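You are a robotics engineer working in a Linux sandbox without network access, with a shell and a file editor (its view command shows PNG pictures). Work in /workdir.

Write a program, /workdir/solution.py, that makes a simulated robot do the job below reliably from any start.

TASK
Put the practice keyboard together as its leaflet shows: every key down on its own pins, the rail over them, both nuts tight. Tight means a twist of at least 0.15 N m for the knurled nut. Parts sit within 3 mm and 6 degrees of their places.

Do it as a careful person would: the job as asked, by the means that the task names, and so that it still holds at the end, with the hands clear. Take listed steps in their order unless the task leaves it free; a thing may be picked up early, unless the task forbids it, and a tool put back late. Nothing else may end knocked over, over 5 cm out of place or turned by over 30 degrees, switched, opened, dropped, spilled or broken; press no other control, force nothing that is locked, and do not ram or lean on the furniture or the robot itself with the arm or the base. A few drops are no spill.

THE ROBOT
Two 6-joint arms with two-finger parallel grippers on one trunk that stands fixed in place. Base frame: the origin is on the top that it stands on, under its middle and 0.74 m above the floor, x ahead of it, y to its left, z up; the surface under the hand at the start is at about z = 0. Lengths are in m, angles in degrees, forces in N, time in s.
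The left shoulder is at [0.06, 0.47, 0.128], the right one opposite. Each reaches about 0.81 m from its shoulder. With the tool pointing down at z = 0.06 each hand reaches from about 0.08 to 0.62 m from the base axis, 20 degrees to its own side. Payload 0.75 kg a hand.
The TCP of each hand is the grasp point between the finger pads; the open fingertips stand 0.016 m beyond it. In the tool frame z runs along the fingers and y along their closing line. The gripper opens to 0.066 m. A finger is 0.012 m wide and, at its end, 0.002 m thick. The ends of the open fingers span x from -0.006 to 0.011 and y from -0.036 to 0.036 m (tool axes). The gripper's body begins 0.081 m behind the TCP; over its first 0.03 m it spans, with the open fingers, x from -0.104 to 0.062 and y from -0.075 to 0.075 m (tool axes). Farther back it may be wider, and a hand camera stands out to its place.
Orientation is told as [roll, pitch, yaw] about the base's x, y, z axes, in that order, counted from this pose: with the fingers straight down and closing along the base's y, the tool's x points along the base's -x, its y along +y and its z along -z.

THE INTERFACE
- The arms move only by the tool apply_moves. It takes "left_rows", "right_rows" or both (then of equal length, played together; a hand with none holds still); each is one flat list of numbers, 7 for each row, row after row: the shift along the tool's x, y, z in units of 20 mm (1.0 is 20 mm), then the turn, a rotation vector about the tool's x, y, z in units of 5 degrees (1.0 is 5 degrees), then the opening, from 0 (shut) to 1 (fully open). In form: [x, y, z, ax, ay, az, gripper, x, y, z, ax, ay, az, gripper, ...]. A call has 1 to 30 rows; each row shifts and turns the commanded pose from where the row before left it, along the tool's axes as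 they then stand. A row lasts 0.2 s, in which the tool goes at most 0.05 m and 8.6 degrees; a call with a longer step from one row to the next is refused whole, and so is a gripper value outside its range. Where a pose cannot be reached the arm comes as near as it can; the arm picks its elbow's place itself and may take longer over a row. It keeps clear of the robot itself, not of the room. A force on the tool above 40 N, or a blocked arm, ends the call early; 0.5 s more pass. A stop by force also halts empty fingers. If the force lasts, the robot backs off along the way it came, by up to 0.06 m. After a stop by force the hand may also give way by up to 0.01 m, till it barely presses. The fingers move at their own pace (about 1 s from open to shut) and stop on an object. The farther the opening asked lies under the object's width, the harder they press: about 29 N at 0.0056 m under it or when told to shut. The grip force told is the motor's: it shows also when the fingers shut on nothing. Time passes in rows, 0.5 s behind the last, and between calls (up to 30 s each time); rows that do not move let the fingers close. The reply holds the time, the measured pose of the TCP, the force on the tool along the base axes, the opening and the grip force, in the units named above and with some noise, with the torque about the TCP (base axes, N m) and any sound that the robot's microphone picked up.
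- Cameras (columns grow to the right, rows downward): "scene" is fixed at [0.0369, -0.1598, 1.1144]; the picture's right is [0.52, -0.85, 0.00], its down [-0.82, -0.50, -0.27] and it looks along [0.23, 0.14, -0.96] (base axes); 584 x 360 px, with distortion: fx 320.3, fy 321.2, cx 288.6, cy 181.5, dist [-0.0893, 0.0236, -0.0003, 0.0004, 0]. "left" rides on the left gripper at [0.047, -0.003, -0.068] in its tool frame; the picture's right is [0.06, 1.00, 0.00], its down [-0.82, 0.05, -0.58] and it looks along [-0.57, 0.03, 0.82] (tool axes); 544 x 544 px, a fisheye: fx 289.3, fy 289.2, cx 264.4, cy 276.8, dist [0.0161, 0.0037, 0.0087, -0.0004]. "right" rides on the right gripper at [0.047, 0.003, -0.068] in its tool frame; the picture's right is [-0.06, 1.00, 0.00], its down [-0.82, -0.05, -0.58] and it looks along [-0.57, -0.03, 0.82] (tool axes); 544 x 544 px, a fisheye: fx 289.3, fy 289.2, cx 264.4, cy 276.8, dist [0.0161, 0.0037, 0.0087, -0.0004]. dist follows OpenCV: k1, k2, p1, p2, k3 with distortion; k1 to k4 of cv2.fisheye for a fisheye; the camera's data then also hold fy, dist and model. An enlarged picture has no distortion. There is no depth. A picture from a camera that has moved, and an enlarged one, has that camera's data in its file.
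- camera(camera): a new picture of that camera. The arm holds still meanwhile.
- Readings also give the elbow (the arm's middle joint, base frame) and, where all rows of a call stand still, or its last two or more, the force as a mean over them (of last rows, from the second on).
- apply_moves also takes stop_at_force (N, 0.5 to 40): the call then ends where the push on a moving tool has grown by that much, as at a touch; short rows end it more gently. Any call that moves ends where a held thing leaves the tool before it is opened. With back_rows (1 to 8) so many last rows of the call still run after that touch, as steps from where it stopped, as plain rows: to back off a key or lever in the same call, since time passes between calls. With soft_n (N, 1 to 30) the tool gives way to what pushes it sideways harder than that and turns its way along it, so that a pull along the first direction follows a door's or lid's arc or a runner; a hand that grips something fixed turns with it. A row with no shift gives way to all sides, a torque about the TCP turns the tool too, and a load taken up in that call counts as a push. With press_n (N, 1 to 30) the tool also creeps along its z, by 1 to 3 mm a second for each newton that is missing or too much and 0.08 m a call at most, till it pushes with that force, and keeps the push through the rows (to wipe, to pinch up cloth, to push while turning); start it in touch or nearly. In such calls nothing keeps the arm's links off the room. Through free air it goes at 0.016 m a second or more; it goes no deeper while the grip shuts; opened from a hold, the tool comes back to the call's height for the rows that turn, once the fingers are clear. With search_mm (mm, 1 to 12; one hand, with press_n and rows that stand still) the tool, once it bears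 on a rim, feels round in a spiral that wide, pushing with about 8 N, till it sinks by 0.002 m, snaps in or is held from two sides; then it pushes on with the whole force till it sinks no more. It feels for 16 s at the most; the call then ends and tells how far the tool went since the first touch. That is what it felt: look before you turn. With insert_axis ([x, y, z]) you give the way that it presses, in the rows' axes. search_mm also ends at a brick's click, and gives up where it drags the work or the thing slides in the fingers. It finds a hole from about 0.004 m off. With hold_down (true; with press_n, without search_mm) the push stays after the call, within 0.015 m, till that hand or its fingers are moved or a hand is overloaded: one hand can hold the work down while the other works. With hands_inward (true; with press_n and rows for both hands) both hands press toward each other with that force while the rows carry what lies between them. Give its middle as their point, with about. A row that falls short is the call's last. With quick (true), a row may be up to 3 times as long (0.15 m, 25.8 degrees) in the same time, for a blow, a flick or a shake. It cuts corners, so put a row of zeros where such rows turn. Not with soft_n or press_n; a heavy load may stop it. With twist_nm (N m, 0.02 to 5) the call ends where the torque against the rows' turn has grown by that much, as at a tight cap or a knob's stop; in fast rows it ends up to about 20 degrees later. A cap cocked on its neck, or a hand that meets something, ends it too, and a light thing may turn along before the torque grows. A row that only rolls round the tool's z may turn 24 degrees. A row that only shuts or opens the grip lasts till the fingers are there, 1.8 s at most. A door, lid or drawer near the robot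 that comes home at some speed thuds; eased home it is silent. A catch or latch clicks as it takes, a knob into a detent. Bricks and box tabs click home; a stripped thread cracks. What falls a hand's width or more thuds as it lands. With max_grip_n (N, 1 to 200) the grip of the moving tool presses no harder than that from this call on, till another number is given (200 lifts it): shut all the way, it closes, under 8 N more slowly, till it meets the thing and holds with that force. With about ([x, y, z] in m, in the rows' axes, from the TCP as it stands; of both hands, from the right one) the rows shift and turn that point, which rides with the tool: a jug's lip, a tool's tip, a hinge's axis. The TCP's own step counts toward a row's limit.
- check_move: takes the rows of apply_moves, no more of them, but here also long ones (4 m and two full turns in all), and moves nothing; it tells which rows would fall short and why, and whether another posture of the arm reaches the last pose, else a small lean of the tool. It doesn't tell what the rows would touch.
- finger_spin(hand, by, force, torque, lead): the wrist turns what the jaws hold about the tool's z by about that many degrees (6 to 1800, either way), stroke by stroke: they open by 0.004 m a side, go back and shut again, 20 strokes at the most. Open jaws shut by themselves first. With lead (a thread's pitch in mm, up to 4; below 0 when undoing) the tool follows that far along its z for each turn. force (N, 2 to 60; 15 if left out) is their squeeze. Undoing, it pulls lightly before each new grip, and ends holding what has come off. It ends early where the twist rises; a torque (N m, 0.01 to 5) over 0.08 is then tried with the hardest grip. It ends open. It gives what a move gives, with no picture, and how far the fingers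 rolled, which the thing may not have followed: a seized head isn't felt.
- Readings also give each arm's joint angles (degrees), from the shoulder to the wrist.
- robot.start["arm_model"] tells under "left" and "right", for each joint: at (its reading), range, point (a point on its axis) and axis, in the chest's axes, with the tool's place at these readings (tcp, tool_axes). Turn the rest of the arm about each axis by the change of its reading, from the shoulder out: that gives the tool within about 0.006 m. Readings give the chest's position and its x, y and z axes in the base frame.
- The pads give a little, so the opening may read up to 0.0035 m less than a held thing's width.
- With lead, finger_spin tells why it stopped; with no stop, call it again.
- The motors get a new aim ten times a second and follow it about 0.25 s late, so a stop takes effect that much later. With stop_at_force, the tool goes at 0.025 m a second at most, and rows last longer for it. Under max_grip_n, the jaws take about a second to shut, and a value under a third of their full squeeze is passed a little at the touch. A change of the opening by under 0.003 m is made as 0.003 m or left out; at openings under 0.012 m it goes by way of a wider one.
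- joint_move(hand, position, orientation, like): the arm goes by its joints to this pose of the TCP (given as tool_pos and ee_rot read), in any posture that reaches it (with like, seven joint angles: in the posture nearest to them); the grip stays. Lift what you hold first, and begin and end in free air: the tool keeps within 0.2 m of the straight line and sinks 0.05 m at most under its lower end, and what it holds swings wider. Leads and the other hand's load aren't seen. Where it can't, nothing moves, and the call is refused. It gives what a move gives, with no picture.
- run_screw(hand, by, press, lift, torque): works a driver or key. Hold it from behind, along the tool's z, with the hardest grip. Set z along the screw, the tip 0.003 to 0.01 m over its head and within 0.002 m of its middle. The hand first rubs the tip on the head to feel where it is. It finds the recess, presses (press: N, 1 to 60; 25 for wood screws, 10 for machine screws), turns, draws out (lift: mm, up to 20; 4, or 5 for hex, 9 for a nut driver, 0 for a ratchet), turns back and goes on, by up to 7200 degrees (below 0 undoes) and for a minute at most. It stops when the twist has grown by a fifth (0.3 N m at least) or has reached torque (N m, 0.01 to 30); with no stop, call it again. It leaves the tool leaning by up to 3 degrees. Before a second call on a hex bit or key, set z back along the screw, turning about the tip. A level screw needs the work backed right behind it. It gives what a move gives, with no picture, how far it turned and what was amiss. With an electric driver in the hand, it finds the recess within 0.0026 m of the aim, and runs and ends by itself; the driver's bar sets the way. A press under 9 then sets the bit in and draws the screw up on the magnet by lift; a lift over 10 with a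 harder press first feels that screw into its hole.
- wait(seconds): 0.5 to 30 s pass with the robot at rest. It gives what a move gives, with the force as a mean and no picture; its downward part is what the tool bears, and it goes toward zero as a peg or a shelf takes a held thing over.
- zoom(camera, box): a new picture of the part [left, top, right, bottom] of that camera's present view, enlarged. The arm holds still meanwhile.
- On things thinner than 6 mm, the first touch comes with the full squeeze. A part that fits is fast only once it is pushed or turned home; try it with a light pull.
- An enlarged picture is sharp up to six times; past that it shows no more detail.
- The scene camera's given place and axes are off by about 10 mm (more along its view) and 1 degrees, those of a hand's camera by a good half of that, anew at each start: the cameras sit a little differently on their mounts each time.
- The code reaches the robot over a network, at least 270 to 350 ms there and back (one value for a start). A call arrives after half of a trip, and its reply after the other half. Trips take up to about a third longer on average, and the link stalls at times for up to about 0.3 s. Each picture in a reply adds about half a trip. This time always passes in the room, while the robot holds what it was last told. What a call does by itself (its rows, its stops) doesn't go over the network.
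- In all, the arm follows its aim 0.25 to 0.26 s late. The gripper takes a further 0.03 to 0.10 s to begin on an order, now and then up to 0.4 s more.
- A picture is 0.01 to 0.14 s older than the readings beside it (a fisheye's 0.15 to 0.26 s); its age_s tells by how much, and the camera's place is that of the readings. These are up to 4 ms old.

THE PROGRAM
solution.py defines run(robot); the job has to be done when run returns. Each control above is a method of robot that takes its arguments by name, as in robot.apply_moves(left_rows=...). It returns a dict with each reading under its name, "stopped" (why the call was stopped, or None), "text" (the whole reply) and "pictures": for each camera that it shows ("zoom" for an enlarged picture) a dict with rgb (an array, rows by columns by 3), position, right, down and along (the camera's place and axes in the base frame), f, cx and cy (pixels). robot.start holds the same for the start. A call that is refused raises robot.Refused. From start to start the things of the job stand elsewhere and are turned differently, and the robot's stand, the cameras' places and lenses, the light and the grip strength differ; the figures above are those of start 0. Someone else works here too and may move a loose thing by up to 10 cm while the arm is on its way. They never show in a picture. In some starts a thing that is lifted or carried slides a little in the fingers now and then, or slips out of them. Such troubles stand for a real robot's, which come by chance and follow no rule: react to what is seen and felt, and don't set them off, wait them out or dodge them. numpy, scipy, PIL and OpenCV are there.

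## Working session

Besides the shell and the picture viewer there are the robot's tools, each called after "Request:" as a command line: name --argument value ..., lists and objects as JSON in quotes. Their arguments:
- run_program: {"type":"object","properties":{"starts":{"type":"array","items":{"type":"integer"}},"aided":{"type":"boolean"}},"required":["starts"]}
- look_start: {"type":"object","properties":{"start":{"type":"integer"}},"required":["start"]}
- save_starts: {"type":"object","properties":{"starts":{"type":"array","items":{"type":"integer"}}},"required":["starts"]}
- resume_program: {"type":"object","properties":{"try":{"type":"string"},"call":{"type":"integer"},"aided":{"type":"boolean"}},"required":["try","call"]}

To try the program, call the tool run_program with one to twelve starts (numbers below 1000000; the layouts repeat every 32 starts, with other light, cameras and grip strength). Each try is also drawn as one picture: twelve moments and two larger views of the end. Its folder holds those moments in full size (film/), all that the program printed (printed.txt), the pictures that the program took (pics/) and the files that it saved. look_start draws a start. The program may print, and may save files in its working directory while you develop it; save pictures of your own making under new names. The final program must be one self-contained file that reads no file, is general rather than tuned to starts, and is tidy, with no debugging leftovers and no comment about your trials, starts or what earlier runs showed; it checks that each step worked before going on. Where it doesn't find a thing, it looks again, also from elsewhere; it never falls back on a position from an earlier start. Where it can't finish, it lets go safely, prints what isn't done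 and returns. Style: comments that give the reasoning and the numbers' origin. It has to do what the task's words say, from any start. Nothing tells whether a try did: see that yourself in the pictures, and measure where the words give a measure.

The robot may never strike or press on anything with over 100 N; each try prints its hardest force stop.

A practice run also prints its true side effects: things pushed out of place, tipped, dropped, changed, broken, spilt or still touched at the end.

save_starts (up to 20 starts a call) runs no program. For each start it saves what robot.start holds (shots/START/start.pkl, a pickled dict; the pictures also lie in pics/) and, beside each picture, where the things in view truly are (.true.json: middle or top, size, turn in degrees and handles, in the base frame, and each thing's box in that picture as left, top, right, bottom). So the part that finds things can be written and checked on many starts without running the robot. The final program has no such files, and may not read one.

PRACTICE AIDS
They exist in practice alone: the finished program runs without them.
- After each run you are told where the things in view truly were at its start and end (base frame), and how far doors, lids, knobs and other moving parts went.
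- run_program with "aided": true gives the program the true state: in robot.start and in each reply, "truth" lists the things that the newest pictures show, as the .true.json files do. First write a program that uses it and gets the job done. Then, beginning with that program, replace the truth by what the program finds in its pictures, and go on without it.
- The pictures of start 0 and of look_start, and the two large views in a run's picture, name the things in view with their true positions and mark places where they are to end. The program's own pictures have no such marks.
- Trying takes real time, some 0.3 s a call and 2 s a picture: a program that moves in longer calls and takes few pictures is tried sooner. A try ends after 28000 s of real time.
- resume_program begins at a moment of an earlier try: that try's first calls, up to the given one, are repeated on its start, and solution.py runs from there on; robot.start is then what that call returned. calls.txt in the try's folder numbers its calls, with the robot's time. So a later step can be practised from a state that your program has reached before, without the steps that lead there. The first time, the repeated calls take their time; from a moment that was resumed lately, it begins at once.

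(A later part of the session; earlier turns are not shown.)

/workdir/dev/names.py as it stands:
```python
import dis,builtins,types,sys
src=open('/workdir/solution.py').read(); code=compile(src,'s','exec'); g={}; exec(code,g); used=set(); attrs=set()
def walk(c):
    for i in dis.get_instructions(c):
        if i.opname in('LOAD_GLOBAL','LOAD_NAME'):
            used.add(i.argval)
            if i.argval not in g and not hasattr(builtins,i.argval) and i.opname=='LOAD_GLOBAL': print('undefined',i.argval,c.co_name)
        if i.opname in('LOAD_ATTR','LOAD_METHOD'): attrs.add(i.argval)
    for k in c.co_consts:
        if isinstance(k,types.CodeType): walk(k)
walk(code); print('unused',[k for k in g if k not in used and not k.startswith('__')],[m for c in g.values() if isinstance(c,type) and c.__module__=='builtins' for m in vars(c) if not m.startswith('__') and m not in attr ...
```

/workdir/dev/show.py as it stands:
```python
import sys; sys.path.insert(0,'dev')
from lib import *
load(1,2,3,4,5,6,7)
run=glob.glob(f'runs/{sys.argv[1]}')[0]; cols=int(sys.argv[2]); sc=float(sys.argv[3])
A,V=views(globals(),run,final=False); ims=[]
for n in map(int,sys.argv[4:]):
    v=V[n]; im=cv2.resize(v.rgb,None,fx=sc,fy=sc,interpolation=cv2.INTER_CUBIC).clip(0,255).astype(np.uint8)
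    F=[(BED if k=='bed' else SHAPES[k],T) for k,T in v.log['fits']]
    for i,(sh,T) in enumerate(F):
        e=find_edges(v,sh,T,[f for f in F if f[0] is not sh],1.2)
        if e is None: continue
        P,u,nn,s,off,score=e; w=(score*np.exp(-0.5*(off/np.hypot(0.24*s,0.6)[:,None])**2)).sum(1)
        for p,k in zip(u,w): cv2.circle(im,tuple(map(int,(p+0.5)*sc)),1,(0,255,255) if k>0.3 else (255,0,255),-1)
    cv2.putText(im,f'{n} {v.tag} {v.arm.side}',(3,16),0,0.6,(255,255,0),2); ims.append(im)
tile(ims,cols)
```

```bash
cd /workdir; grep -v "anchor\|stroke\|grip\|  bed" runs/037_start318/log.txt | cut -c1-170 | head -50; python3 dev/show.py 037_start318 3 1 0 1 2 3 4 5
```

```text
rail left 112/-90/-40/0 (array([  71.05, -222.18]), -42) t 1277.0
  sight 0 0.87 [ 0.24  1.48  1.86 -0.14 -0.13 -0.1 ] 
  sight 1 0.84 [ 0.18  0.   -0.5   0.04 -0.01 -0.02] 
  down 1.1 0.5 1.0
  width 21.1 22
rail right 0/90/20/0 goal t 1283.3
  sight 2 0.92 [ 0.72  0.45  1.19 -0.02  0.01 -0.02] 
  sight 3 0.95 [-0.02  1.07 -0.44 -0.15 -0.    0.12] 
  down -1.0 0.8 1.5
  width 20.9 22
  held 4 0.99 1 [-0.    0.13  0.96  0.35  0.03 -0.24]
  held 5 0.93 1 [ 0.01 -0.11  0.54 -0.24  0.04 -0.03]
  reach True [ 45.41  23.08  91.29 -13.97  82.34 -42.3 ] [ 0.46  0.05 -0.06  0.16  0.11 -0.23]
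  held 6 0.98 1 [ 0.04 -0.06  0.05  0.01  0.02  0.02]
  settled [ 0.23  0.15 32.82] ([0.367, -0.226, 0.089], 0, 90.0)
   rub 1 [ 0.13  0.37 24.29] [5.8, 7.7, 6.8]
   rub 2 [-1.77 -1.73 21.41] [5.4, 8.5, 1.7]
   rub 0 [-1.74 -0.42 14.33] [-5.4, -3.4, -1.8]
   rub 0 [-1.68 -0.32  7.4 ] [1.5, 0.6, 2.1]
  held 7 0.92 1 [ 0.03 -0.09 -0.01 -0.13  0.02 -0.  ]
  off [ 0.1   1.56  7.63 -0.12 -0.03  0.03] [1.5, 0.6, 2.1] ([0.367, -0.224, 0.064], 0, 91.0)
  SEATED 8 0.76 [-0.6  -0.   -0.79  0.17 -0.03  0.12] ([0.366, -0.224, 0.055], 0, 91.0)
nut right 0/-150/0/0 goal t 1379.1
  sight 9 0.97 [ 0.88  0.75 -0.43 -0.01 -0.02  0.01] 
  sight 10 0.99 [ 0.14  0.35 -0.02  0.06 -0.05  0.  ] 
  down -0.0 -1.5 0.0
  width 22.3 23.5
    TEXT t: 1409.1 | left_tool_pos: [0.2744, 0.4648, 0.2081] | left_ee_rot: [-2.3, -1.2, 1.4] | left_force: [0.6, -0.3, 0.3] | left_ft_torque: [0.01, 0.03, -0.03] | left_
nut: stopped in row 6 (right hand): the held thing left the tool; the commanded pose is now the measured one
  review nut 0.98 [-0.34  0.92 -2.02  0.01 -0.07 -0.  ]
  found nut [ 540.36 -468.36   12.12] -180 180 tilt 180 err 110
nut right 0/0/0/0 goal t 1446.2
  sight 14 0.97 [ 0.04 -0.91  1.1  -0.03  0.09  0.01] 
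  sight 15 1.00 [ 0.09  0.4  -0.49 -0.01  0.11 -0.  ] 
  down -0.4 0.7 1.1
  width 22.3 23.5
  held 16 0.85 3 [ 1.62  0.11 -0.36  0.    0.02  0.  ]
  held 17 0.69 3 [ 0.31 -0.09 -0.12 -0.01 -0.   -0.  ]
  reach True [  48.33   26.24   80.67    0.38   75.22 -158.55] [ 2.31 -0.03 -1.63 -0.   -0.01 -0.  ]
  held 18 0.95 1 [ 0.14  0.09 -0.28  0.   -0.    0.  ]
  settled [ 0.48  0.84 18.57] ([0.366, -0.116, 0.088], 2, -86.0)
   peck 0 [0. 0.] [ 1.48  0.09 13.  ] 9.8
   peck 1 [-0.22  0.2 ] [ 0.19  1.05 13.17] 6.3
   peck 2 [ 0.04 -0.42] [ 1.08  0.05 13.07] 9.1
   peck 3 [0.32 0.41] [-1.19  1.75 12.69] 4.9
   peck 4 [-0.59 -0.1 ] [-0.02 -0.87  5.34] -2.6
  pushed 4 [-0.03 -1.06  4.81] 115 right 3.0 6.2
  held 19 0.85 3 [-0.29 -0.03  0.76  0.01 -0.02  0.  ]
  off [ 0.61 -0.23  3.84  0.07 -1.17 45.77] [-1.0, -0.2, 5.6] ([0.364, -0.116, 0.073], 0, -40.0)
  SEATED 20 0.92 [-0.28 -0.42  6.28  0.67 -0.13  0.02] ([0.364, -0.116, 0.073], 0, -40.0)
```

View /workdir/pics/m.png

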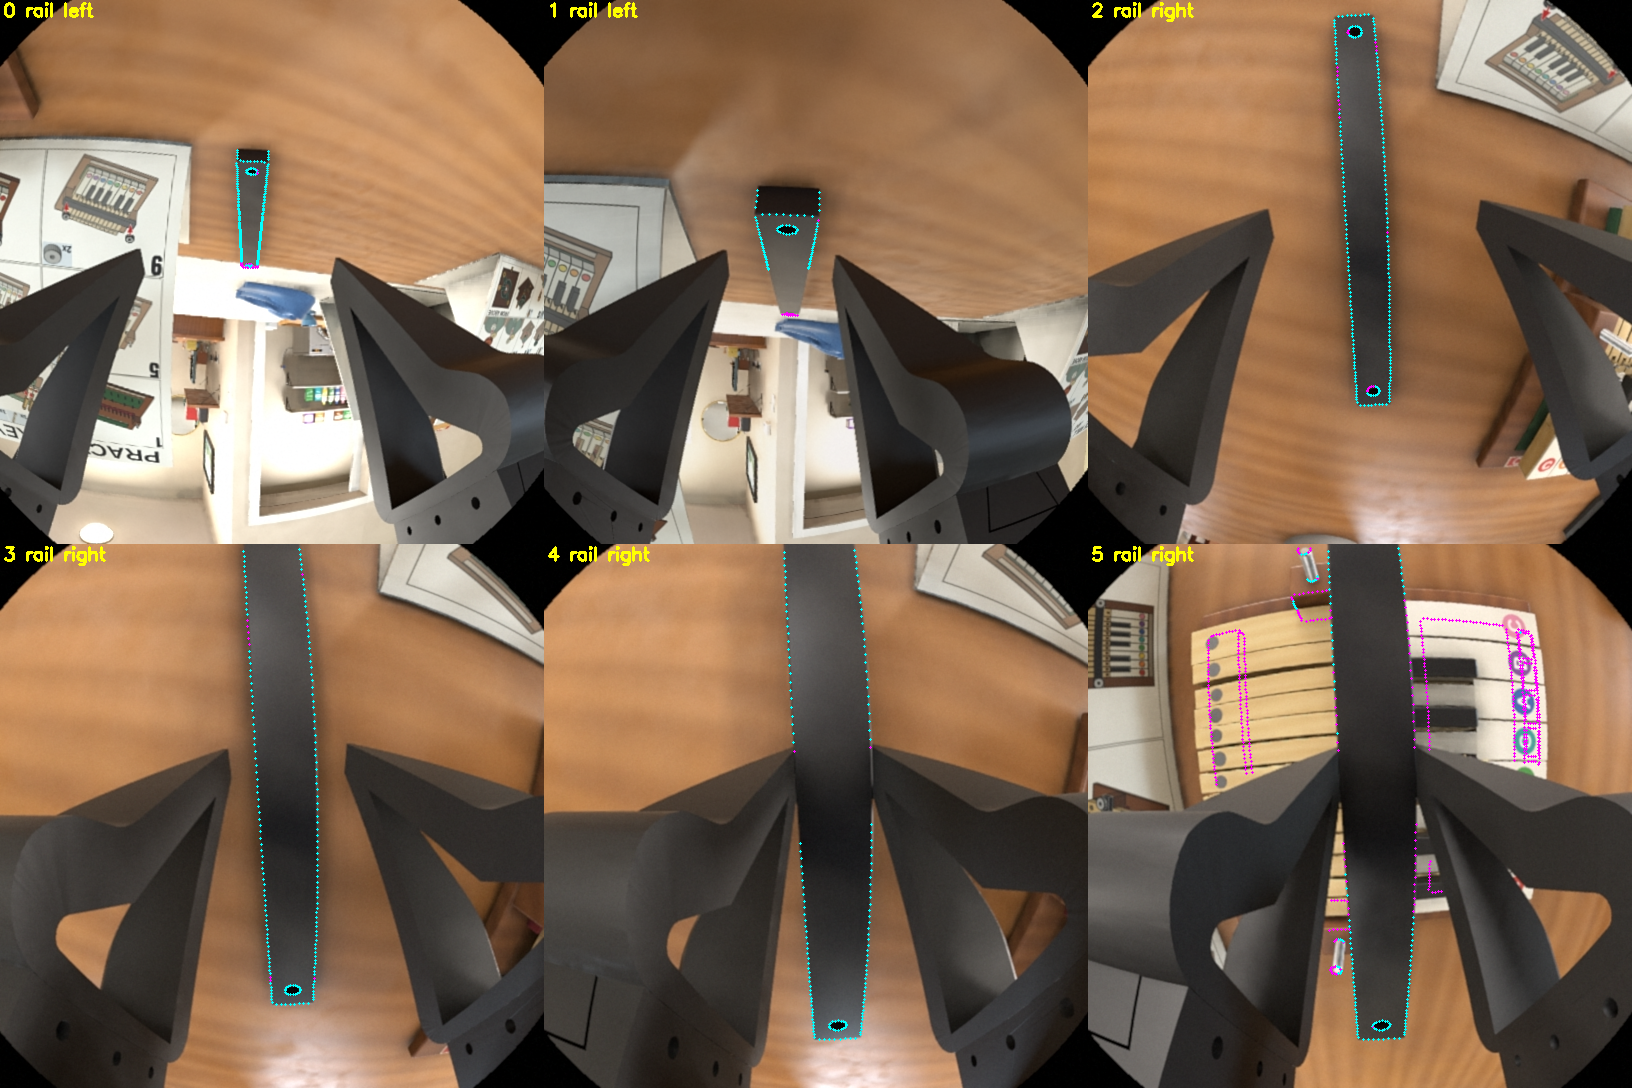

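```bash
cd /workdir; cat dev/final.sh; dev/final.sh; wc -l solution.py; grep -n DBG solution.py | head; awk 'length>120' solution.py | wc -l; python3 dev/names.py; python3 -m py_compile solution.py && echo ok
```

```text
#!/bin/bash
cd /workdir; cat src/[1-8]_*.py | grep -v '# DBG' > solution.py
2020 solution.py
0
unused ['run'] []
ok
```

```bash
cd /workdir; sed -n 1,520p solution.py
```

```text
"""Puts the practice keyboard together in its leaflet's order: 8 white keys, 5 sharps, the rail, 2 nuts.

The hand cameras survey the table, and both arms are calibrated on pictures of the key bed. Every part is found by
laying a model's edges on the pictures: before it is taken, in the fingers, over its pins or studs, and once more
after it is let go. What has been moved or has fallen is looked for again, set upright, and taken anew.

Lengths are in mm and angles in degrees throughout; a pose is a 4x4 matrix.
"""
from contextlib import suppress
from functools import lru_cache
from itertools import product

import cv2
import numpy as np
from numpy.linalg import norm
from scipy.ndimage import minimum_filter1d
from scipy.optimize import least_squares
from scipy.spatial import ConvexHull
from scipy.spatial.transform import Rotation

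RAD = np.pi / 180


# ---------------------------------------------------------------- poses

def shift(x=0., y=0., z=0.):
    T = np.eye(4)
    T[:3, 3] = x, y, z
    return T


def turn(axis, deg):
    i, j = {'x': (1, 2), 'y': (2, 0), 'z': (0, 1)}[axis]
    T = np.eye(4)
    T[i, i] = T[j, j] = np.cos(deg * RAD)
    T[j, i] = np.sin(deg * RAD)
    T[i, j] = -T[j, i]
    return T


def inv(T):
    U = np.eye(4)
    U[:3, :3] = T[:3, :3].T
    U[:3, 3] = -T[:3, :3].T @ T[:3, 3]
    return U


def nudge(v):
    """The pose with shift v[:3] and rotation vector v[3:]."""
    T = shift(*v[:3])
    T[:3, :3] = cv2.Rodrigues(np.asarray(v[3:], float) * RAD)[0]
    return T


def gap(A, B):
    """Shift and rotation vector that lead from pose A to pose B, in A's axes."""
    T = inv(A) @ B
    return np.r_[T[:3, 3], Rotation.from_matrix(T[:3, :3]).as_rotvec() / RAD]


def moved(T, points):
    return np.asarray(points, float) @ T[:3, :3].T + T[:3, 3]


def unit(vectors):
    return vectors / norm(vectors, axis=-1, keepdims=True)


def yaw_of(T):
    return np.arctan2(T[1, 0], T[0, 0]) / RAD


def roll_of(T):
    """Which way up a part lies: 0 is upright, 90 and 270 are its sides."""
    return round(np.arctan2(-T[2, 0], T[2, 2]) / RAD / 90) % 4 * 90


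def flat(x, y, yaw, z=0.):
    return shift(x, y, z) @ turn('z', yaw)


def levelled(T):
    return flat(*T[:2, 3], yaw_of(T))


def tool_pose(place, yaw=0., pitch=0., roll=0.):
    """Tool pose as the robot tells it: all angles zero is fingers straight down."""
    return flat(*place[:2], yaw, place[2]) @ turn('y', pitch) @ turn('x', roll) @ turn('y', 180)


# ---------------------------------------------------------------- kinematics
# Link sizes and joint ranges are those of robot.start["arm_model"]. The joints are
# waist, shoulder, elbow, forearm roll, wrist pitch and wrist roll.

SIGN = {'left': 1, 'right': -1}
SHOULDER = {side: np.array([60, 470 * s, 128.1]) for side, s in SIGN.items()}
ELBOW_AHEAD, UPPER_ARM, FOREARM, HAND = 59.55, 300., 300., 199.7


def forward(side, q):
    return (shift(*SHOULDER[side]) @ turn('z', q[0]) @ turn('y', q[1]) @ shift(ELBOW_AHEAD, 0, UPPER_ARM)
            @ turn('y', q[2] - 90) @ shift(FOREARM) @ turn('x', q[3]) @ turn('y', q[4]) @ shift(HAND)
            @ turn('x', q[5]) @ turn('y', 90))


def inverse(side, T):
    """Joint angles with elbow up and wrist bent down. Beyond its length the arm comes out straight."""
    wrist = T[:3, 3] - HAND * T[:3, 2] - SHOULDER[side]
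    upper = np.hypot(ELBOW_AHEAD, UPPER_ARM)
    far = np.clip(norm(wrist), 10, upper + FOREARM - 1e-6)
    lean = np.arctan2(ELBOW_AHEAD, UPPER_ARM) / RAD
    waist = np.arctan2(wrist[1], wrist[0]) / RAD
    shoulder = (np.arctan2(np.hypot(*wrist[:2]), wrist[2])
                - np.arccos((upper**2 + far**2 - FOREARM**2) / (2 * upper * far))) / RAD - lean
    elbow = 180 - np.arccos((upper**2 + FOREARM**2 - far**2) / (2 * upper * FOREARM)) / RAD + lean
    M = inv(turn('z', waist) @ turn('y', shoulder + elbow - 90)) @ T @ turn('y', -90)
    return np.array([waist, shoulder, elbow, np.arctan2(M[1, 0], -M[2, 0]) / RAD,
                     np.arccos(np.clip(M[0, 0], -1, 1)) / RAD, np.arctan2(M[0, 1], M[0, 2]) / RAD])


# ---------------------------------------------------------------- models of the parts
# Sizes are measured on the kit. Colours are its usual RGB; only their ratios are used.

COLOUR = dict(table=(205, 135, 78), plate=(175, 110, 70), felt=(85, 135, 80), cloth=(170, 58, 62),
              wood=(245, 220, 150), ivory=(255, 255, 245), ebony=(58, 50, 47), lead=(150, 138, 115),
              steel=(215, 210, 205), chrome=(215, 210, 205), hole=(60, 35, 20), slate=(75, 75, 77),
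              black=(25, 25, 25), unknown=(np.nan,) * 3,
              red=(245, 85, 75), orange=(255, 165, 75), yellow=(255, 235, 90), green=(115, 205, 85),
              teal=(70, 200, 180), blue=(85, 135, 220), purple=(185, 100, 200), pink=(255, 190, 210))
SHADE = 0.65        # light comes from above, so sides are this much darker
NOTES = ['red', 'orange', 'yellow', 'green', 'teal', 'blue', 'purple', 'pink']
KEYS = NOTES + ['sharp']


def box(colour, x, y, z):
    return colour, (x, y, z), False


def disc(colour, x, y, radius, z):
    return colour, ((x - radius, x + radius), (y - radius, y + radius), z), True


def about(middle, width):
    return middle - width / 2, middle + width / 2


class Shape:
    """Boxes and upright discs, with points and directions sampled along their edges."""

    def __init__(self, parts, step=2.5):
        self.parts = parts
        self.colour = np.array([COLOUR[part[0]] for part in parts], float)
        # Chrome sides mirror the table.
        self.shaded = np.where([[part[0] == 'chrome'] for part in parts], COLOUR['table'], SHADE * self.colour)
        self.box = np.array([part[1] for part in parts], float)
        self.round = np.array([part[2] for part in parts])
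        self.bounds = np.array([self.box[..., 0].min(0), self.box[..., 1].max(0)])
        self.middle, self.size = self.bounds.mean(0), self.bounds[1] - self.bounds[0]
        points, tangents = [], []
        for span, is_round in zip(self.box, self.round):
            size = span[:, 1] - span[:, 0]
            levels = span[2][int(size[2] < 2):]     # a thin layer has one outline only
            if is_round:
                a = np.linspace(0, 2 * np.pi, int(5 * size[0] / step) + 4, endpoint=False)
                rim = span[:2].mean(1) + size[0] / 2 * np.c_[np.cos(a), np.sin(a)]
                points += [np.c_[rim, z + 0 * a] for z in levels]
                tangents += [np.c_[-np.sin(a), np.cos(a), 0 * a]] * len(levels)
                continue
            for axis in np.flatnonzero(size >= 3):
                along = np.linspace(*span[axis], max(2, int(size[axis] / step)) + 2)[1:-1]
                lines = [span[0], span[1], levels]
                lines[axis] = along
                points.append(np.stack(np.meshgrid(*lines), -1).reshape(-1, 3))
                tangents.append(np.tile(np.eye(3)[axis], (len(points[-1]), 1)))
        self.points, self.tangents = np.vstack(points), np.vstack(tangents)

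    def distance(self, points):
        """How far each point is from the shape."""
        beyond = np.maximum(self.box[..., 0] - points[..., None, :], points[..., None, :] - self.box[..., 1])
        return norm(np.maximum(beyond, 0), axis=-1).min(-1)

    def lie(self, roll):
        """Its pose at rest on the table when rolled about its length: on the facet of its hull under its middle."""
        corners = [(x, y, z) for xs, ys, zs in self.box for x in xs for y in ys for z in zs]
        facets = ConvexHull(moved(turn('y', roll), corners)).equations
        facets = facets[facets[:, 2] < -0.5]
        *normal, offset = facets[np.argmin(facets @ turn('y', roll) @ np.r_[self.middle, 1] / facets[:, 2])]
        return shift(z=-offset) @ nudge(np.r_[0, 0, 0, np.cross(normal, [0, 0, -1]) / RAD]) @ turn('y', roll)

    def cast(self, T, eye, rays):
        """Depth and colour where rays first meet the shape at pose T."""
        origin, rays = moved(inv(T), eye), rays @ T[:3, :3]
        with np.errstate(all='ignore'):
            t = (self.box - origin[:, None]).astype(np.float32) / rays[:, None, :, None].astype(np.float32)
            near, far = np.minimum(t[..., 0], t[..., 1]), np.maximum(t[..., 0], t[..., 1])
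            enter, leave = near.max(2), far.min(2)
            spans = self.box[self.round]
            centre, radius = spans[:, :2].mean(2) - origin[:2], (spans[:, 0, 1] - spans[:, 0, 0]) / 2
            square = (rays[:, :2]**2).sum(1)[:, None]
            middle = rays[:, :2] @ centre.T / square
            half = np.sqrt(middle**2 - ((centre**2).sum(1) - radius**2) / square)
            enter[:, self.round] = np.maximum(enter[:, self.round], middle - half)
            leave[:, self.round] = np.minimum(leave[:, self.round], middle + half)
            enter = np.where((enter < leave) & (enter > 0), enter, np.inf)
            first = enter.argmin(1)
            depth, near = (a[np.arange(len(rays)), first] for a in (enter, near))
            outward = (origin + depth[:, None] * rays - self.box[first].mean(2)) * [1, 1, 0]
            normal = np.where(depth[:, None] > near.max(1, keepdims=True), unit(outward),
                              -np.sign(rays) * np.eye(3)[near.argmax(1)])
        return depth, np.where(normal @ T[2, :3, None] > 0.5, self.colour[first], self.shaded[first])


def cast(scene, eye, rays):
    """Depth and colour where rays first meet a list of (shape, pose)."""
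    depth, colour = np.full(len(rays), np.inf), np.full((len(rays), 3), np.nan)
    for shape, T in scene:
        with np.errstate(all='ignore'):     # only rays that meet the shape's bounding box are worth casting
            t = (shape.bounds - moved(inv(T), eye))[:, None] / (rays @ T[:3, :3])
        near = np.flatnonzero(np.maximum(np.minimum(*t).max(1), 0) < np.minimum(np.maximum(*t).min(1), depth))
        if len(near):
            d, c = shape.cast(T, eye, rays[near])
            nearer = d < depth[near]
            depth[near[nearer]], colour[near[nearer]] = d[nearer], c[nearer]
    return depth, colour


class Group:
    """A list of (shape, pose) that is matched and fitted as one shape."""

    def __init__(self, members):
        self.members = members
        self.points = np.vstack([moved(T, shape.points) for shape, T in members])
        self.tangents = np.vstack([shape.tangents @ T[:3, :3].T for shape, T in members])
        self.bounds = np.array([self.points.min(0) - 1, self.points.max(0) + 1])

    def cast(self, T, eye, rays):
        return cast([(shape, T @ U) for shape, U in self.members], eye, rays)


# The bed's frame: origin under its middle, x to the player's right, y from the front to the back.
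PLATE, STUD_X, STUD_Y, POST_TOP, STUD_TOP = 12., 108., 31.3, 49., 75.
PIN_Y, PIN_TOP, KEY_SEAT = 9.3, 46.3, 24.
HEAD_X = dict(zip(NOTES, -82.25 + 23.5 * np.arange(8)))
PIN_X = dict(zip(NOTES, (-86.95, -58.75, -30.55, -16.79, 10.07, 36.93, 63.79, 82.25)))
ASIDE = {note: HEAD_X[note] - PIN_X[note] for note in NOTES}    # how far a key's head lies beside its tail
SHARP_X = (-72.85, -44.65, -3.36, 23.5, 50.36)
TAIL_WIDTH = dict(zip(NOTES, (13, 13, 13, 12.3, 12.3, 12.3, 12.3, 22.4)))

TABLE = Shape([box('table', (-2000, 2000), (-2000, 2000), (-20, 0))], step=1000)
BED = Shape([box('plate', (-120, 120), (-119, 119), (0, PLATE)),
             box('ivory', (-94, 94), (-117, -104), (PLATE, PLATE + 0.1)),
             box('felt', (-95, 95), (-95, -32.8), (PLATE, PLATE + 1)),
             box('cloth', (-95, 95), about(PIN_Y, 7.8), (PLATE, 23)),
             box('felt', (-95, 95), (84.5, 107), (PLATE, 22.6))]
            + [box('plate', about(x, 20.5), about(STUD_Y, 25), (PLATE, POST_TOP)) for x in (-STUD_X, STUD_X)]
            + [disc('steel', x, STUD_Y, 3, (POST_TOP, STUD_TOP)) for x in (-STUD_X, STUD_X)]
            + [box(note, about(HEAD_X[note], 20), (-115.8, -105.1), (PLATE, PLATE + 0.2)) for note in NOTES])
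# The three rows of pins, made wide enough not to get between the corners of a finger unnoticed.
PIN_ROWS = Shape([box('steel', (-90, 90), about(y, 14), (PLATE, top))
                  for y, top in ((-80.7, 29), (-40.7, 29), (PIN_Y, PIN_TOP))])


def white_key(note, dot):
    """A key's frame lies like the bed's, with its origin at the lower end of the balance hole."""
    x = ASIDE[note]
    head, tail = about(x, 22.4 + GLARE), about(0, TAIL_WIDTH[note] + GLARE)
    return Shape([box('wood', tail, (-62.5, 99.6), (0, WOOD)), box('wood', head, (-111.9, -62.5), (0, WOOD)),
                  box('ivory', tail, (-62.5, -8.3), (WOOD, IVORY)), box('ivory', head, (-111.9, -62.5), (WOOD, IVORY)),
                  disc(dot, x, DOT_Y, 7.9, (IVORY, IVORY + 0.1)), disc('lead', 0, 84.7, 4.3, (WOOD, WOOD + 0.1)), HOLE])


GLARE = 0.3     # pale things look this much wider than they are, and dark ones narrower
WOOD, IVORY, EBONY, DOT_Y = 15.5, 16.9, 27.4, -94.9
HOLE = box('hole', (-2.2, 2.2), (-3.5, 2.2), (WOOD, WOOD + 0.1))
# The D's head is in the middle of where the others' are, and wood is about the mean of the dots' colours.
ANY_WHITE = white_key('orange', 'wood')
SHAPES = {note: white_key(note, note) for note in NOTES}
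SHAPES['sharp'] = Shape([box('wood', about(0, 11.5 + GLARE), (-61, 99.6), (0, WOOD)),
                         box('ebony', about(0, 10), (-60.6, -9.3), (WOOD, EBONY)),
                         disc('lead', 0, 84.7, 3.8, (WOOD, WOOD + 0.1)), HOLE])
SHAPES['rail'] = Shape([box('slate', about(0, 22 - GLARE), about(0, 240 - GLARE), (0, 12))]
                       + [disc('black', 0, y, 3.85, (12, 12.1)) for y in (-STUD_X, STUD_X)])
SHAPES['nut'] = Shape([disc('chrome', 0, 0, 8, (0, 4)), disc('chrome', 0, 0, 12.5, (4, 14)),
                       disc('hole', 0, 0, 3, (-0.1, 14.1))], step=1.5)


def fingers(opening):
    """The fingers in the tool's frame, as steps that widen, and draw apart, toward the gripper's body."""
    steps = [((-6, 7), (0, 4), (6, 16)), ((-8, 10), (0, 9), (-6, 6)), ((-10, 13), (1, 14), (-18, -6)),
             ((-12, 17), (2.5, 20), (-32, -18)), ((-14, 20), (4, 24), (-46, -32)), ((-16, 16), (6, 60), (-80, -46)),
             ((16, 28), (11, 60), (-80, -46))]
    return Shape([box('unknown', x, sorted(s * (opening / 2 + np.array(y))), z) for x, y, z in steps for s in (-1, 1)]
                 + [box('unknown', (-104, 30), (-75, 75), (-111, -75))], step=20)


# ---------------------------------------------------------------- pictures

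class View:
    """A fisheye or enlarged picture with the camera's pose, and the fingers that stand in its way."""

    def __init__(self, picture, arm, q):
        self.rgb = np.asarray(picture['rgb'], np.float32)
        self.size = np.array(self.rgb.shape[1::-1])
        self.focal = np.array([picture['f'], picture.get('fy', picture['f'])])
        self.centre = np.array([picture['cx'], picture['cy']])
        self.fisheye = picture['dist'] if picture.get('model') == 'fisheye' else None
        self.arm, self.q, self.fingers = arm, q, fingers(arm.width)
        self.renewed()

    def renewed(self):
        """The view with its place reckoned from the arm's errors as they are known now."""
        self.pose = self.arm.true_camera(self.q, self.arm.errors)
        self.tool = self.arm.true_tool(self.q, self.arm.errors)
        return self

    def bend(self, angle):
        return angle * np.polyval(np.r_[self.fisheye[::-1], 1], angle**2)

    def project(self, points):
        X = moved(inv(self.pose), points)
        if self.fisheye is None:
            return self.centre + self.focal * X[..., :2] / np.maximum(X[..., 2:], 1e-3)
        r = norm(X[..., :2], axis=-1, keepdims=True) + 1e-9
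        return self.centre + self.focal * X[..., :2] / r * self.bend(np.minimum(np.arctan2(r, X[..., 2:]), 1.6))

    def rays(self, pixels):
        m = (pixels - self.centre) / self.focal
        r = norm(m, axis=1, keepdims=True) + 1e-9
        angles = np.linspace(0, 1.6, 400)
        angle = np.arctan(r) if self.fisheye is None else np.interp(r, self.bend(angles), angles)
        return np.c_[m / r * np.sin(angle), np.cos(angle)] @ self.pose[:3, :3].T

    def inside(self, pixels, margin=4):
        ok = ((pixels >= margin) & (pixels <= self.size - 1 - margin)).all(-1)
        # The fisheye's corners are black beyond a circle of 300 pixels.
        return ok if self.fisheye is None else ok & (norm(pixels - self.centre, axis=-1) < 300 - margin)

    def at(self, pixels):
        pixels = pixels.astype(np.float32)
        return cv2.remap(self.rgb, pixels[..., 0], pixels[..., 1], cv2.INTER_LINEAR, borderMode=cv2.BORDER_REPLICATE)

    def expect(self, scene, pixels):
        """Depth and colour that a list of (shape, pose) would give at these pixels."""
        return cast(scene + [(self.fingers, self.tool)], self.pose[:3, 3], self.rays(pixels))


def contrast(a, b):
    """Relative colour step from b to a. Brightness counts for a third only, as shadows change it."""
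    step = 2 * (a - b) / (a + b + 20)
    return step - 0.65 * step.mean(-1, keepdims=True)


def find_edges(view, shape, T, others, reach):
    """For each visible edge point, the four best colour steps within reach across the edge."""
    points = moved(T, shape.points)
    pixels = view.project(points)
    distance = norm(points - view.pose[:3, 3], axis=1)
    scene = [(shape, T)] + others + [(TABLE, np.eye(4))]
    index = np.flatnonzero(view.inside(pixels))
    index = index[view.expect(scene, pixels[index])[0] > distance[index] - 0.8]
    points, pixels, scale = points[index], pixels[index], view.focal[0] / distance[index]
    tangent = view.project(points + shape.tangents[index] @ T[:3, :3].T) - pixels
    length = norm(tangent, axis=1)
    tangent /= length[:, None] + 1e-9
    normal = tangent[:, ::-1] * [1, -1]
    wanted = contrast(view.expect(scene, pixels + 1.5 * normal)[1], view.expect(scene, pixels - 1.5 * normal)[1])
    strength = norm(wanted, axis=1)
    usable = (strength > 0.15) & (length > 0.3 * scale)
    if usable.sum() < 8:
        return None
    index, pixels, tangent, normal, wanted, strength, scale = (
        a[usable] for a in (index, pixels, tangent, normal, wanted, strength, scale))

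    span = int(np.clip(reach * np.median(scale), 3, 60))
    across = np.arange(-span - 3, span + 3.01, 0.5)
    line = pixels[:, None] + across[:, None] * normal[:, None]
    profile = sum(view.at(line + k * tangent[:, None]) for k in (-1.5, -0.5, 0.5, 1.5)) / 4
    seen = contrast(profile[:, 11:-1], profile[:, 1:-11])
    alike = (seen * wanted[:, None]).sum(2) / strength[:, None]
    cosine = alike / (norm(seen, axis=2) + 0.02)
    score = np.clip(1.5 * alike / strength[:, None], 0, 1) * np.clip((cosine - 0.5) / 0.35, 0, 1)
    # The edge lies where the slope peaks; a parabola through three samples places it between them.
    slope = norm(profile[:, 7:-3] - profile[:, 3:-7], axis=2)
    a, b, c = slope[:, :-2], slope[:, 1:-1], slope[:, 2:]
    score *= (b >= a) & (b > c) & view.inside(line[:, 6:-6], 2)
    offset = across[6:-6] + 0.25 * np.clip((a - c) / np.minimum(a - 2 * b + c, -1e-6), -1, 1)
    best = np.argsort(-score * np.exp(-0.3 * (offset / span)**2), axis=1)[:, :4]
    return (shape.points[index], pixels, normal, scale,
            np.take_along_axis(offset, best, 1), np.take_along_axis(score, best, 1))


def fit(views, shape, guess, spread, others=(), reaches=(8, 3, 1.2), centre=(0, 0, 0)):
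    """Lays a shape's edges on those in some pictures, starting from a guess.

    spread holds the guess's standard deviations at the shape's point centre: across, along, up, and the turns about
    these. Returns the pose, its quality (the share of the edge points that were found), its information matrix, and
    the number of edge points in view.
    """
    spread = np.array(spread, float)[[2, 1, 0, 5, 4, 3] if roll_of(guess) % 180 else slice(6)]
    lever = np.eye(6)
    lever[:3, 3:] = np.cross(np.eye(3), centre).T * RAD
    T, prior = guess, lever.T @ np.diag(1 / spread**2) @ lever
    for reach in reaches:
        edges = [(view, found) for view in views if (found := find_edges(view, shape, T, list(others), reach))]
        if not edges:
            return guess, 0., prior, 0
        pixels, normal, scale, offset, score = (np.concatenate(a) for a in zip(*(found[1:] for _, found in edges)))

        def across(U):
            seen = np.concatenate([view.project(moved(U, found[0])) for view, found in edges])
            return ((seen - pixels) * normal).sum(1)

        for blur in np.geomspace(reach / 2, reach / 5, 6):
            now = across(T)
            J = np.stack([(across(T @ nudge(d)) - now) / 0.02 for d in 0.02 * np.eye(6)], 1)
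            sigma = np.hypot(blur * scale, 0.6)
            miss = offset - now[:, None]
            vote = score * np.exp(-0.5 * (miss / sigma[:, None])**2)
            support = vote.sum(1)
            # Neighbouring points share their errors, so six of them count as one.
            weight = support / (support + 0.15) / sigma**2 / 6
            information = prior + J.T @ (J * weight[:, None])
            pull = J.T @ (weight * (vote * miss).sum(1) / (support + 1e-9)) - prior @ gap(guess, T)
            T = T @ nudge(np.linalg.solve(information, pull))
    return T, np.mean(support > 0.3), information, len(support)


# ---------------------------------------------------------------- one arm

# The cameras' places on the grippers as the robot gives them.
MOUNT = {'left': nudge([47, -2.74, -68.1, -28.09, -26.46, 83.63]),
         'right': nudge([47, 2.74, -68.1, -26.88, -28.54, 90.21])}
WIDE = 66.
TIP = 16.       # the fingertips stand this far beyond the TCP
SIDEWAYS = np.array([True, False, False, True, False, True])    # joints that rest while the tool goes straight down
STICK = np.array([0.08, 0.1, 0.1, 0.2, 0.1, 0.25])              # a joint doesn't follow smaller changes
CLOSE = np.array([0.07, 0.3, 0.45, 0.15, 0.4, 0.22])            # sideways, each of these is worth half a millimetre
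LOOSEN = np.array([0.7, 1., 0.8, 0.7, 0.7, 0.7])                # a move this long surely frees a joint that sticks
EASE = (0.5, 0.2, 0.05, 0.)
LAG_LIMITS = [-1., -3.5, -2.5, -1.2, -2., -1.2], [1., 1.2, 2., 1.2, 2., 1.2]


class Trouble(Exception):
    """A step didn't work, so things have to be looked at anew."""


class Arm:
    """Moves one arm and takes its pictures, with the errors of its joints and camera taken out."""

    def __init__(self, robot, side):
        self.robot, self.side = robot, side
        self.errors = np.zeros(15)      # six joint offsets, the camera's mount, the arm's base
        self.opening = WIDE
        # How far each joint trails its command when it moves down (first row) or up.
        self.lag = np.array([[-0.1, -1.6, -0.85, -0.2, -0.2, -0.25], [0.1, -0.25, 0., 0.2, 0.2, 0.25]])
        self.note(robot.start)
        self.command, self.adrift = self.q, False

    def note(self, reply):
        self.reply = reply
        roll, pitch, yaw = reply[self.side + '_ee_rot']
        self.q = inverse(self.side, tool_pose(1000 * np.array(reply[self.side + '_tool_pos']), yaw, pitch, roll))
        self.width = 1000 * reply[self.side + '_opening']

    def true_tool(self, q, errors):
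        return shift(*errors[12:]) @ forward(self.side, q + errors[:6])

    def true_camera(self, q, errors):
        return self.true_tool(q, errors) @ MOUNT[self.side] @ nudge(errors[6:12])

    @property
    def tool(self):
        return self.true_tool(self.q, self.errors)

    def joints_for(self, T):
        return inverse(self.side, shift(*-self.errors[12:]) @ T) - self.errors[:6]

    def rows(self, start, end):
        """(row, joint angles after it) for the way between two commands, halved until each step is allowed."""
        step = gap(forward(self.side, start), forward(self.side, end)).round(7)
        # A row may go 50 mm and 8.6 degrees, or roll by 24, and is given in units of 20 mm and 5 degrees.
        most = 22 if abs(step[:5]).max() < 1e-6 else 8
        if norm(step[:3]) < 45 and norm(step[3:]) < most:
            return [([*(step[:3] / 20).tolist(), *(step[3:] / 5).tolist(), self.opening / WIDE], end)]
        return self.rows(start, (start + end) / 2) + self.rows((start + end) / 2, end)

    def play(self, commands, **options):
        """Runs through a list of commanded joint angles."""
        steps = [step for start, end in zip([self.command, *commands], commands) for step in self.rows(start, end)]
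        for first in range(0, len(steps), 30):
            rows, ends = zip(*steps[first:first + 30])
            self.note(self.robot.apply_moves(**{self.side + '_rows': sum(rows, [])}, **options))
            self.command = ends[-1]
            # Soft joints trail by 20 mm and 4 degrees at most. Beyond that, the arm has been kept from going there.
            off = gap(forward(self.side, self.command), forward(self.side, self.q))
            if self.reply['stopped'] or norm(off[:3]) > 35 or norm(off[3:]) > 8:
                self.command, self.adrift = self.q, True
                raise Trouble(self.reply['stopped'] or 'the arm did not follow')

    def follow(self, path, free=True, **options):
        """Goes through a list of joint angles, each joint's command leading by its lag."""
        commands, rest, lead = [], self.q, self.command - self.q
        way, run = np.zeros(6), np.zeros(6)
        for q in path:
            step = q - rest
            moving = (abs(step) > STICK) | (step * way > 0)
            run = np.where(moving, step + run * (step * way > 0), run)
            way, rest = np.sign(run), np.where(moving, q, rest)
            lead = np.where(moving, self.lag[(way > 0).astype(int), np.arange(6)], lead)
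            commands.append(rest + lead)
        self.play(commands, **options)
        # What a joint is still short of after a real move, it gets as more lead the next time it goes that way.
        real = (abs(run) > 0.8 * LOOSEN) & free
        self.lag[(way > 0).astype(int)[real], real] += 0.4 * np.clip(rest - self.q, -1, 1)[real]
        self.lag = np.clip(self.lag, *LAG_LIMITS)

    def trace(self, poses, **options):
        """Moves as from the first pose through the others, but from where it stands, so that idle joints rest."""
        goals = np.array([self.joints_for(T) for T in poses])
        self.follow(self.q + goals - goals[0], False, **options)
```

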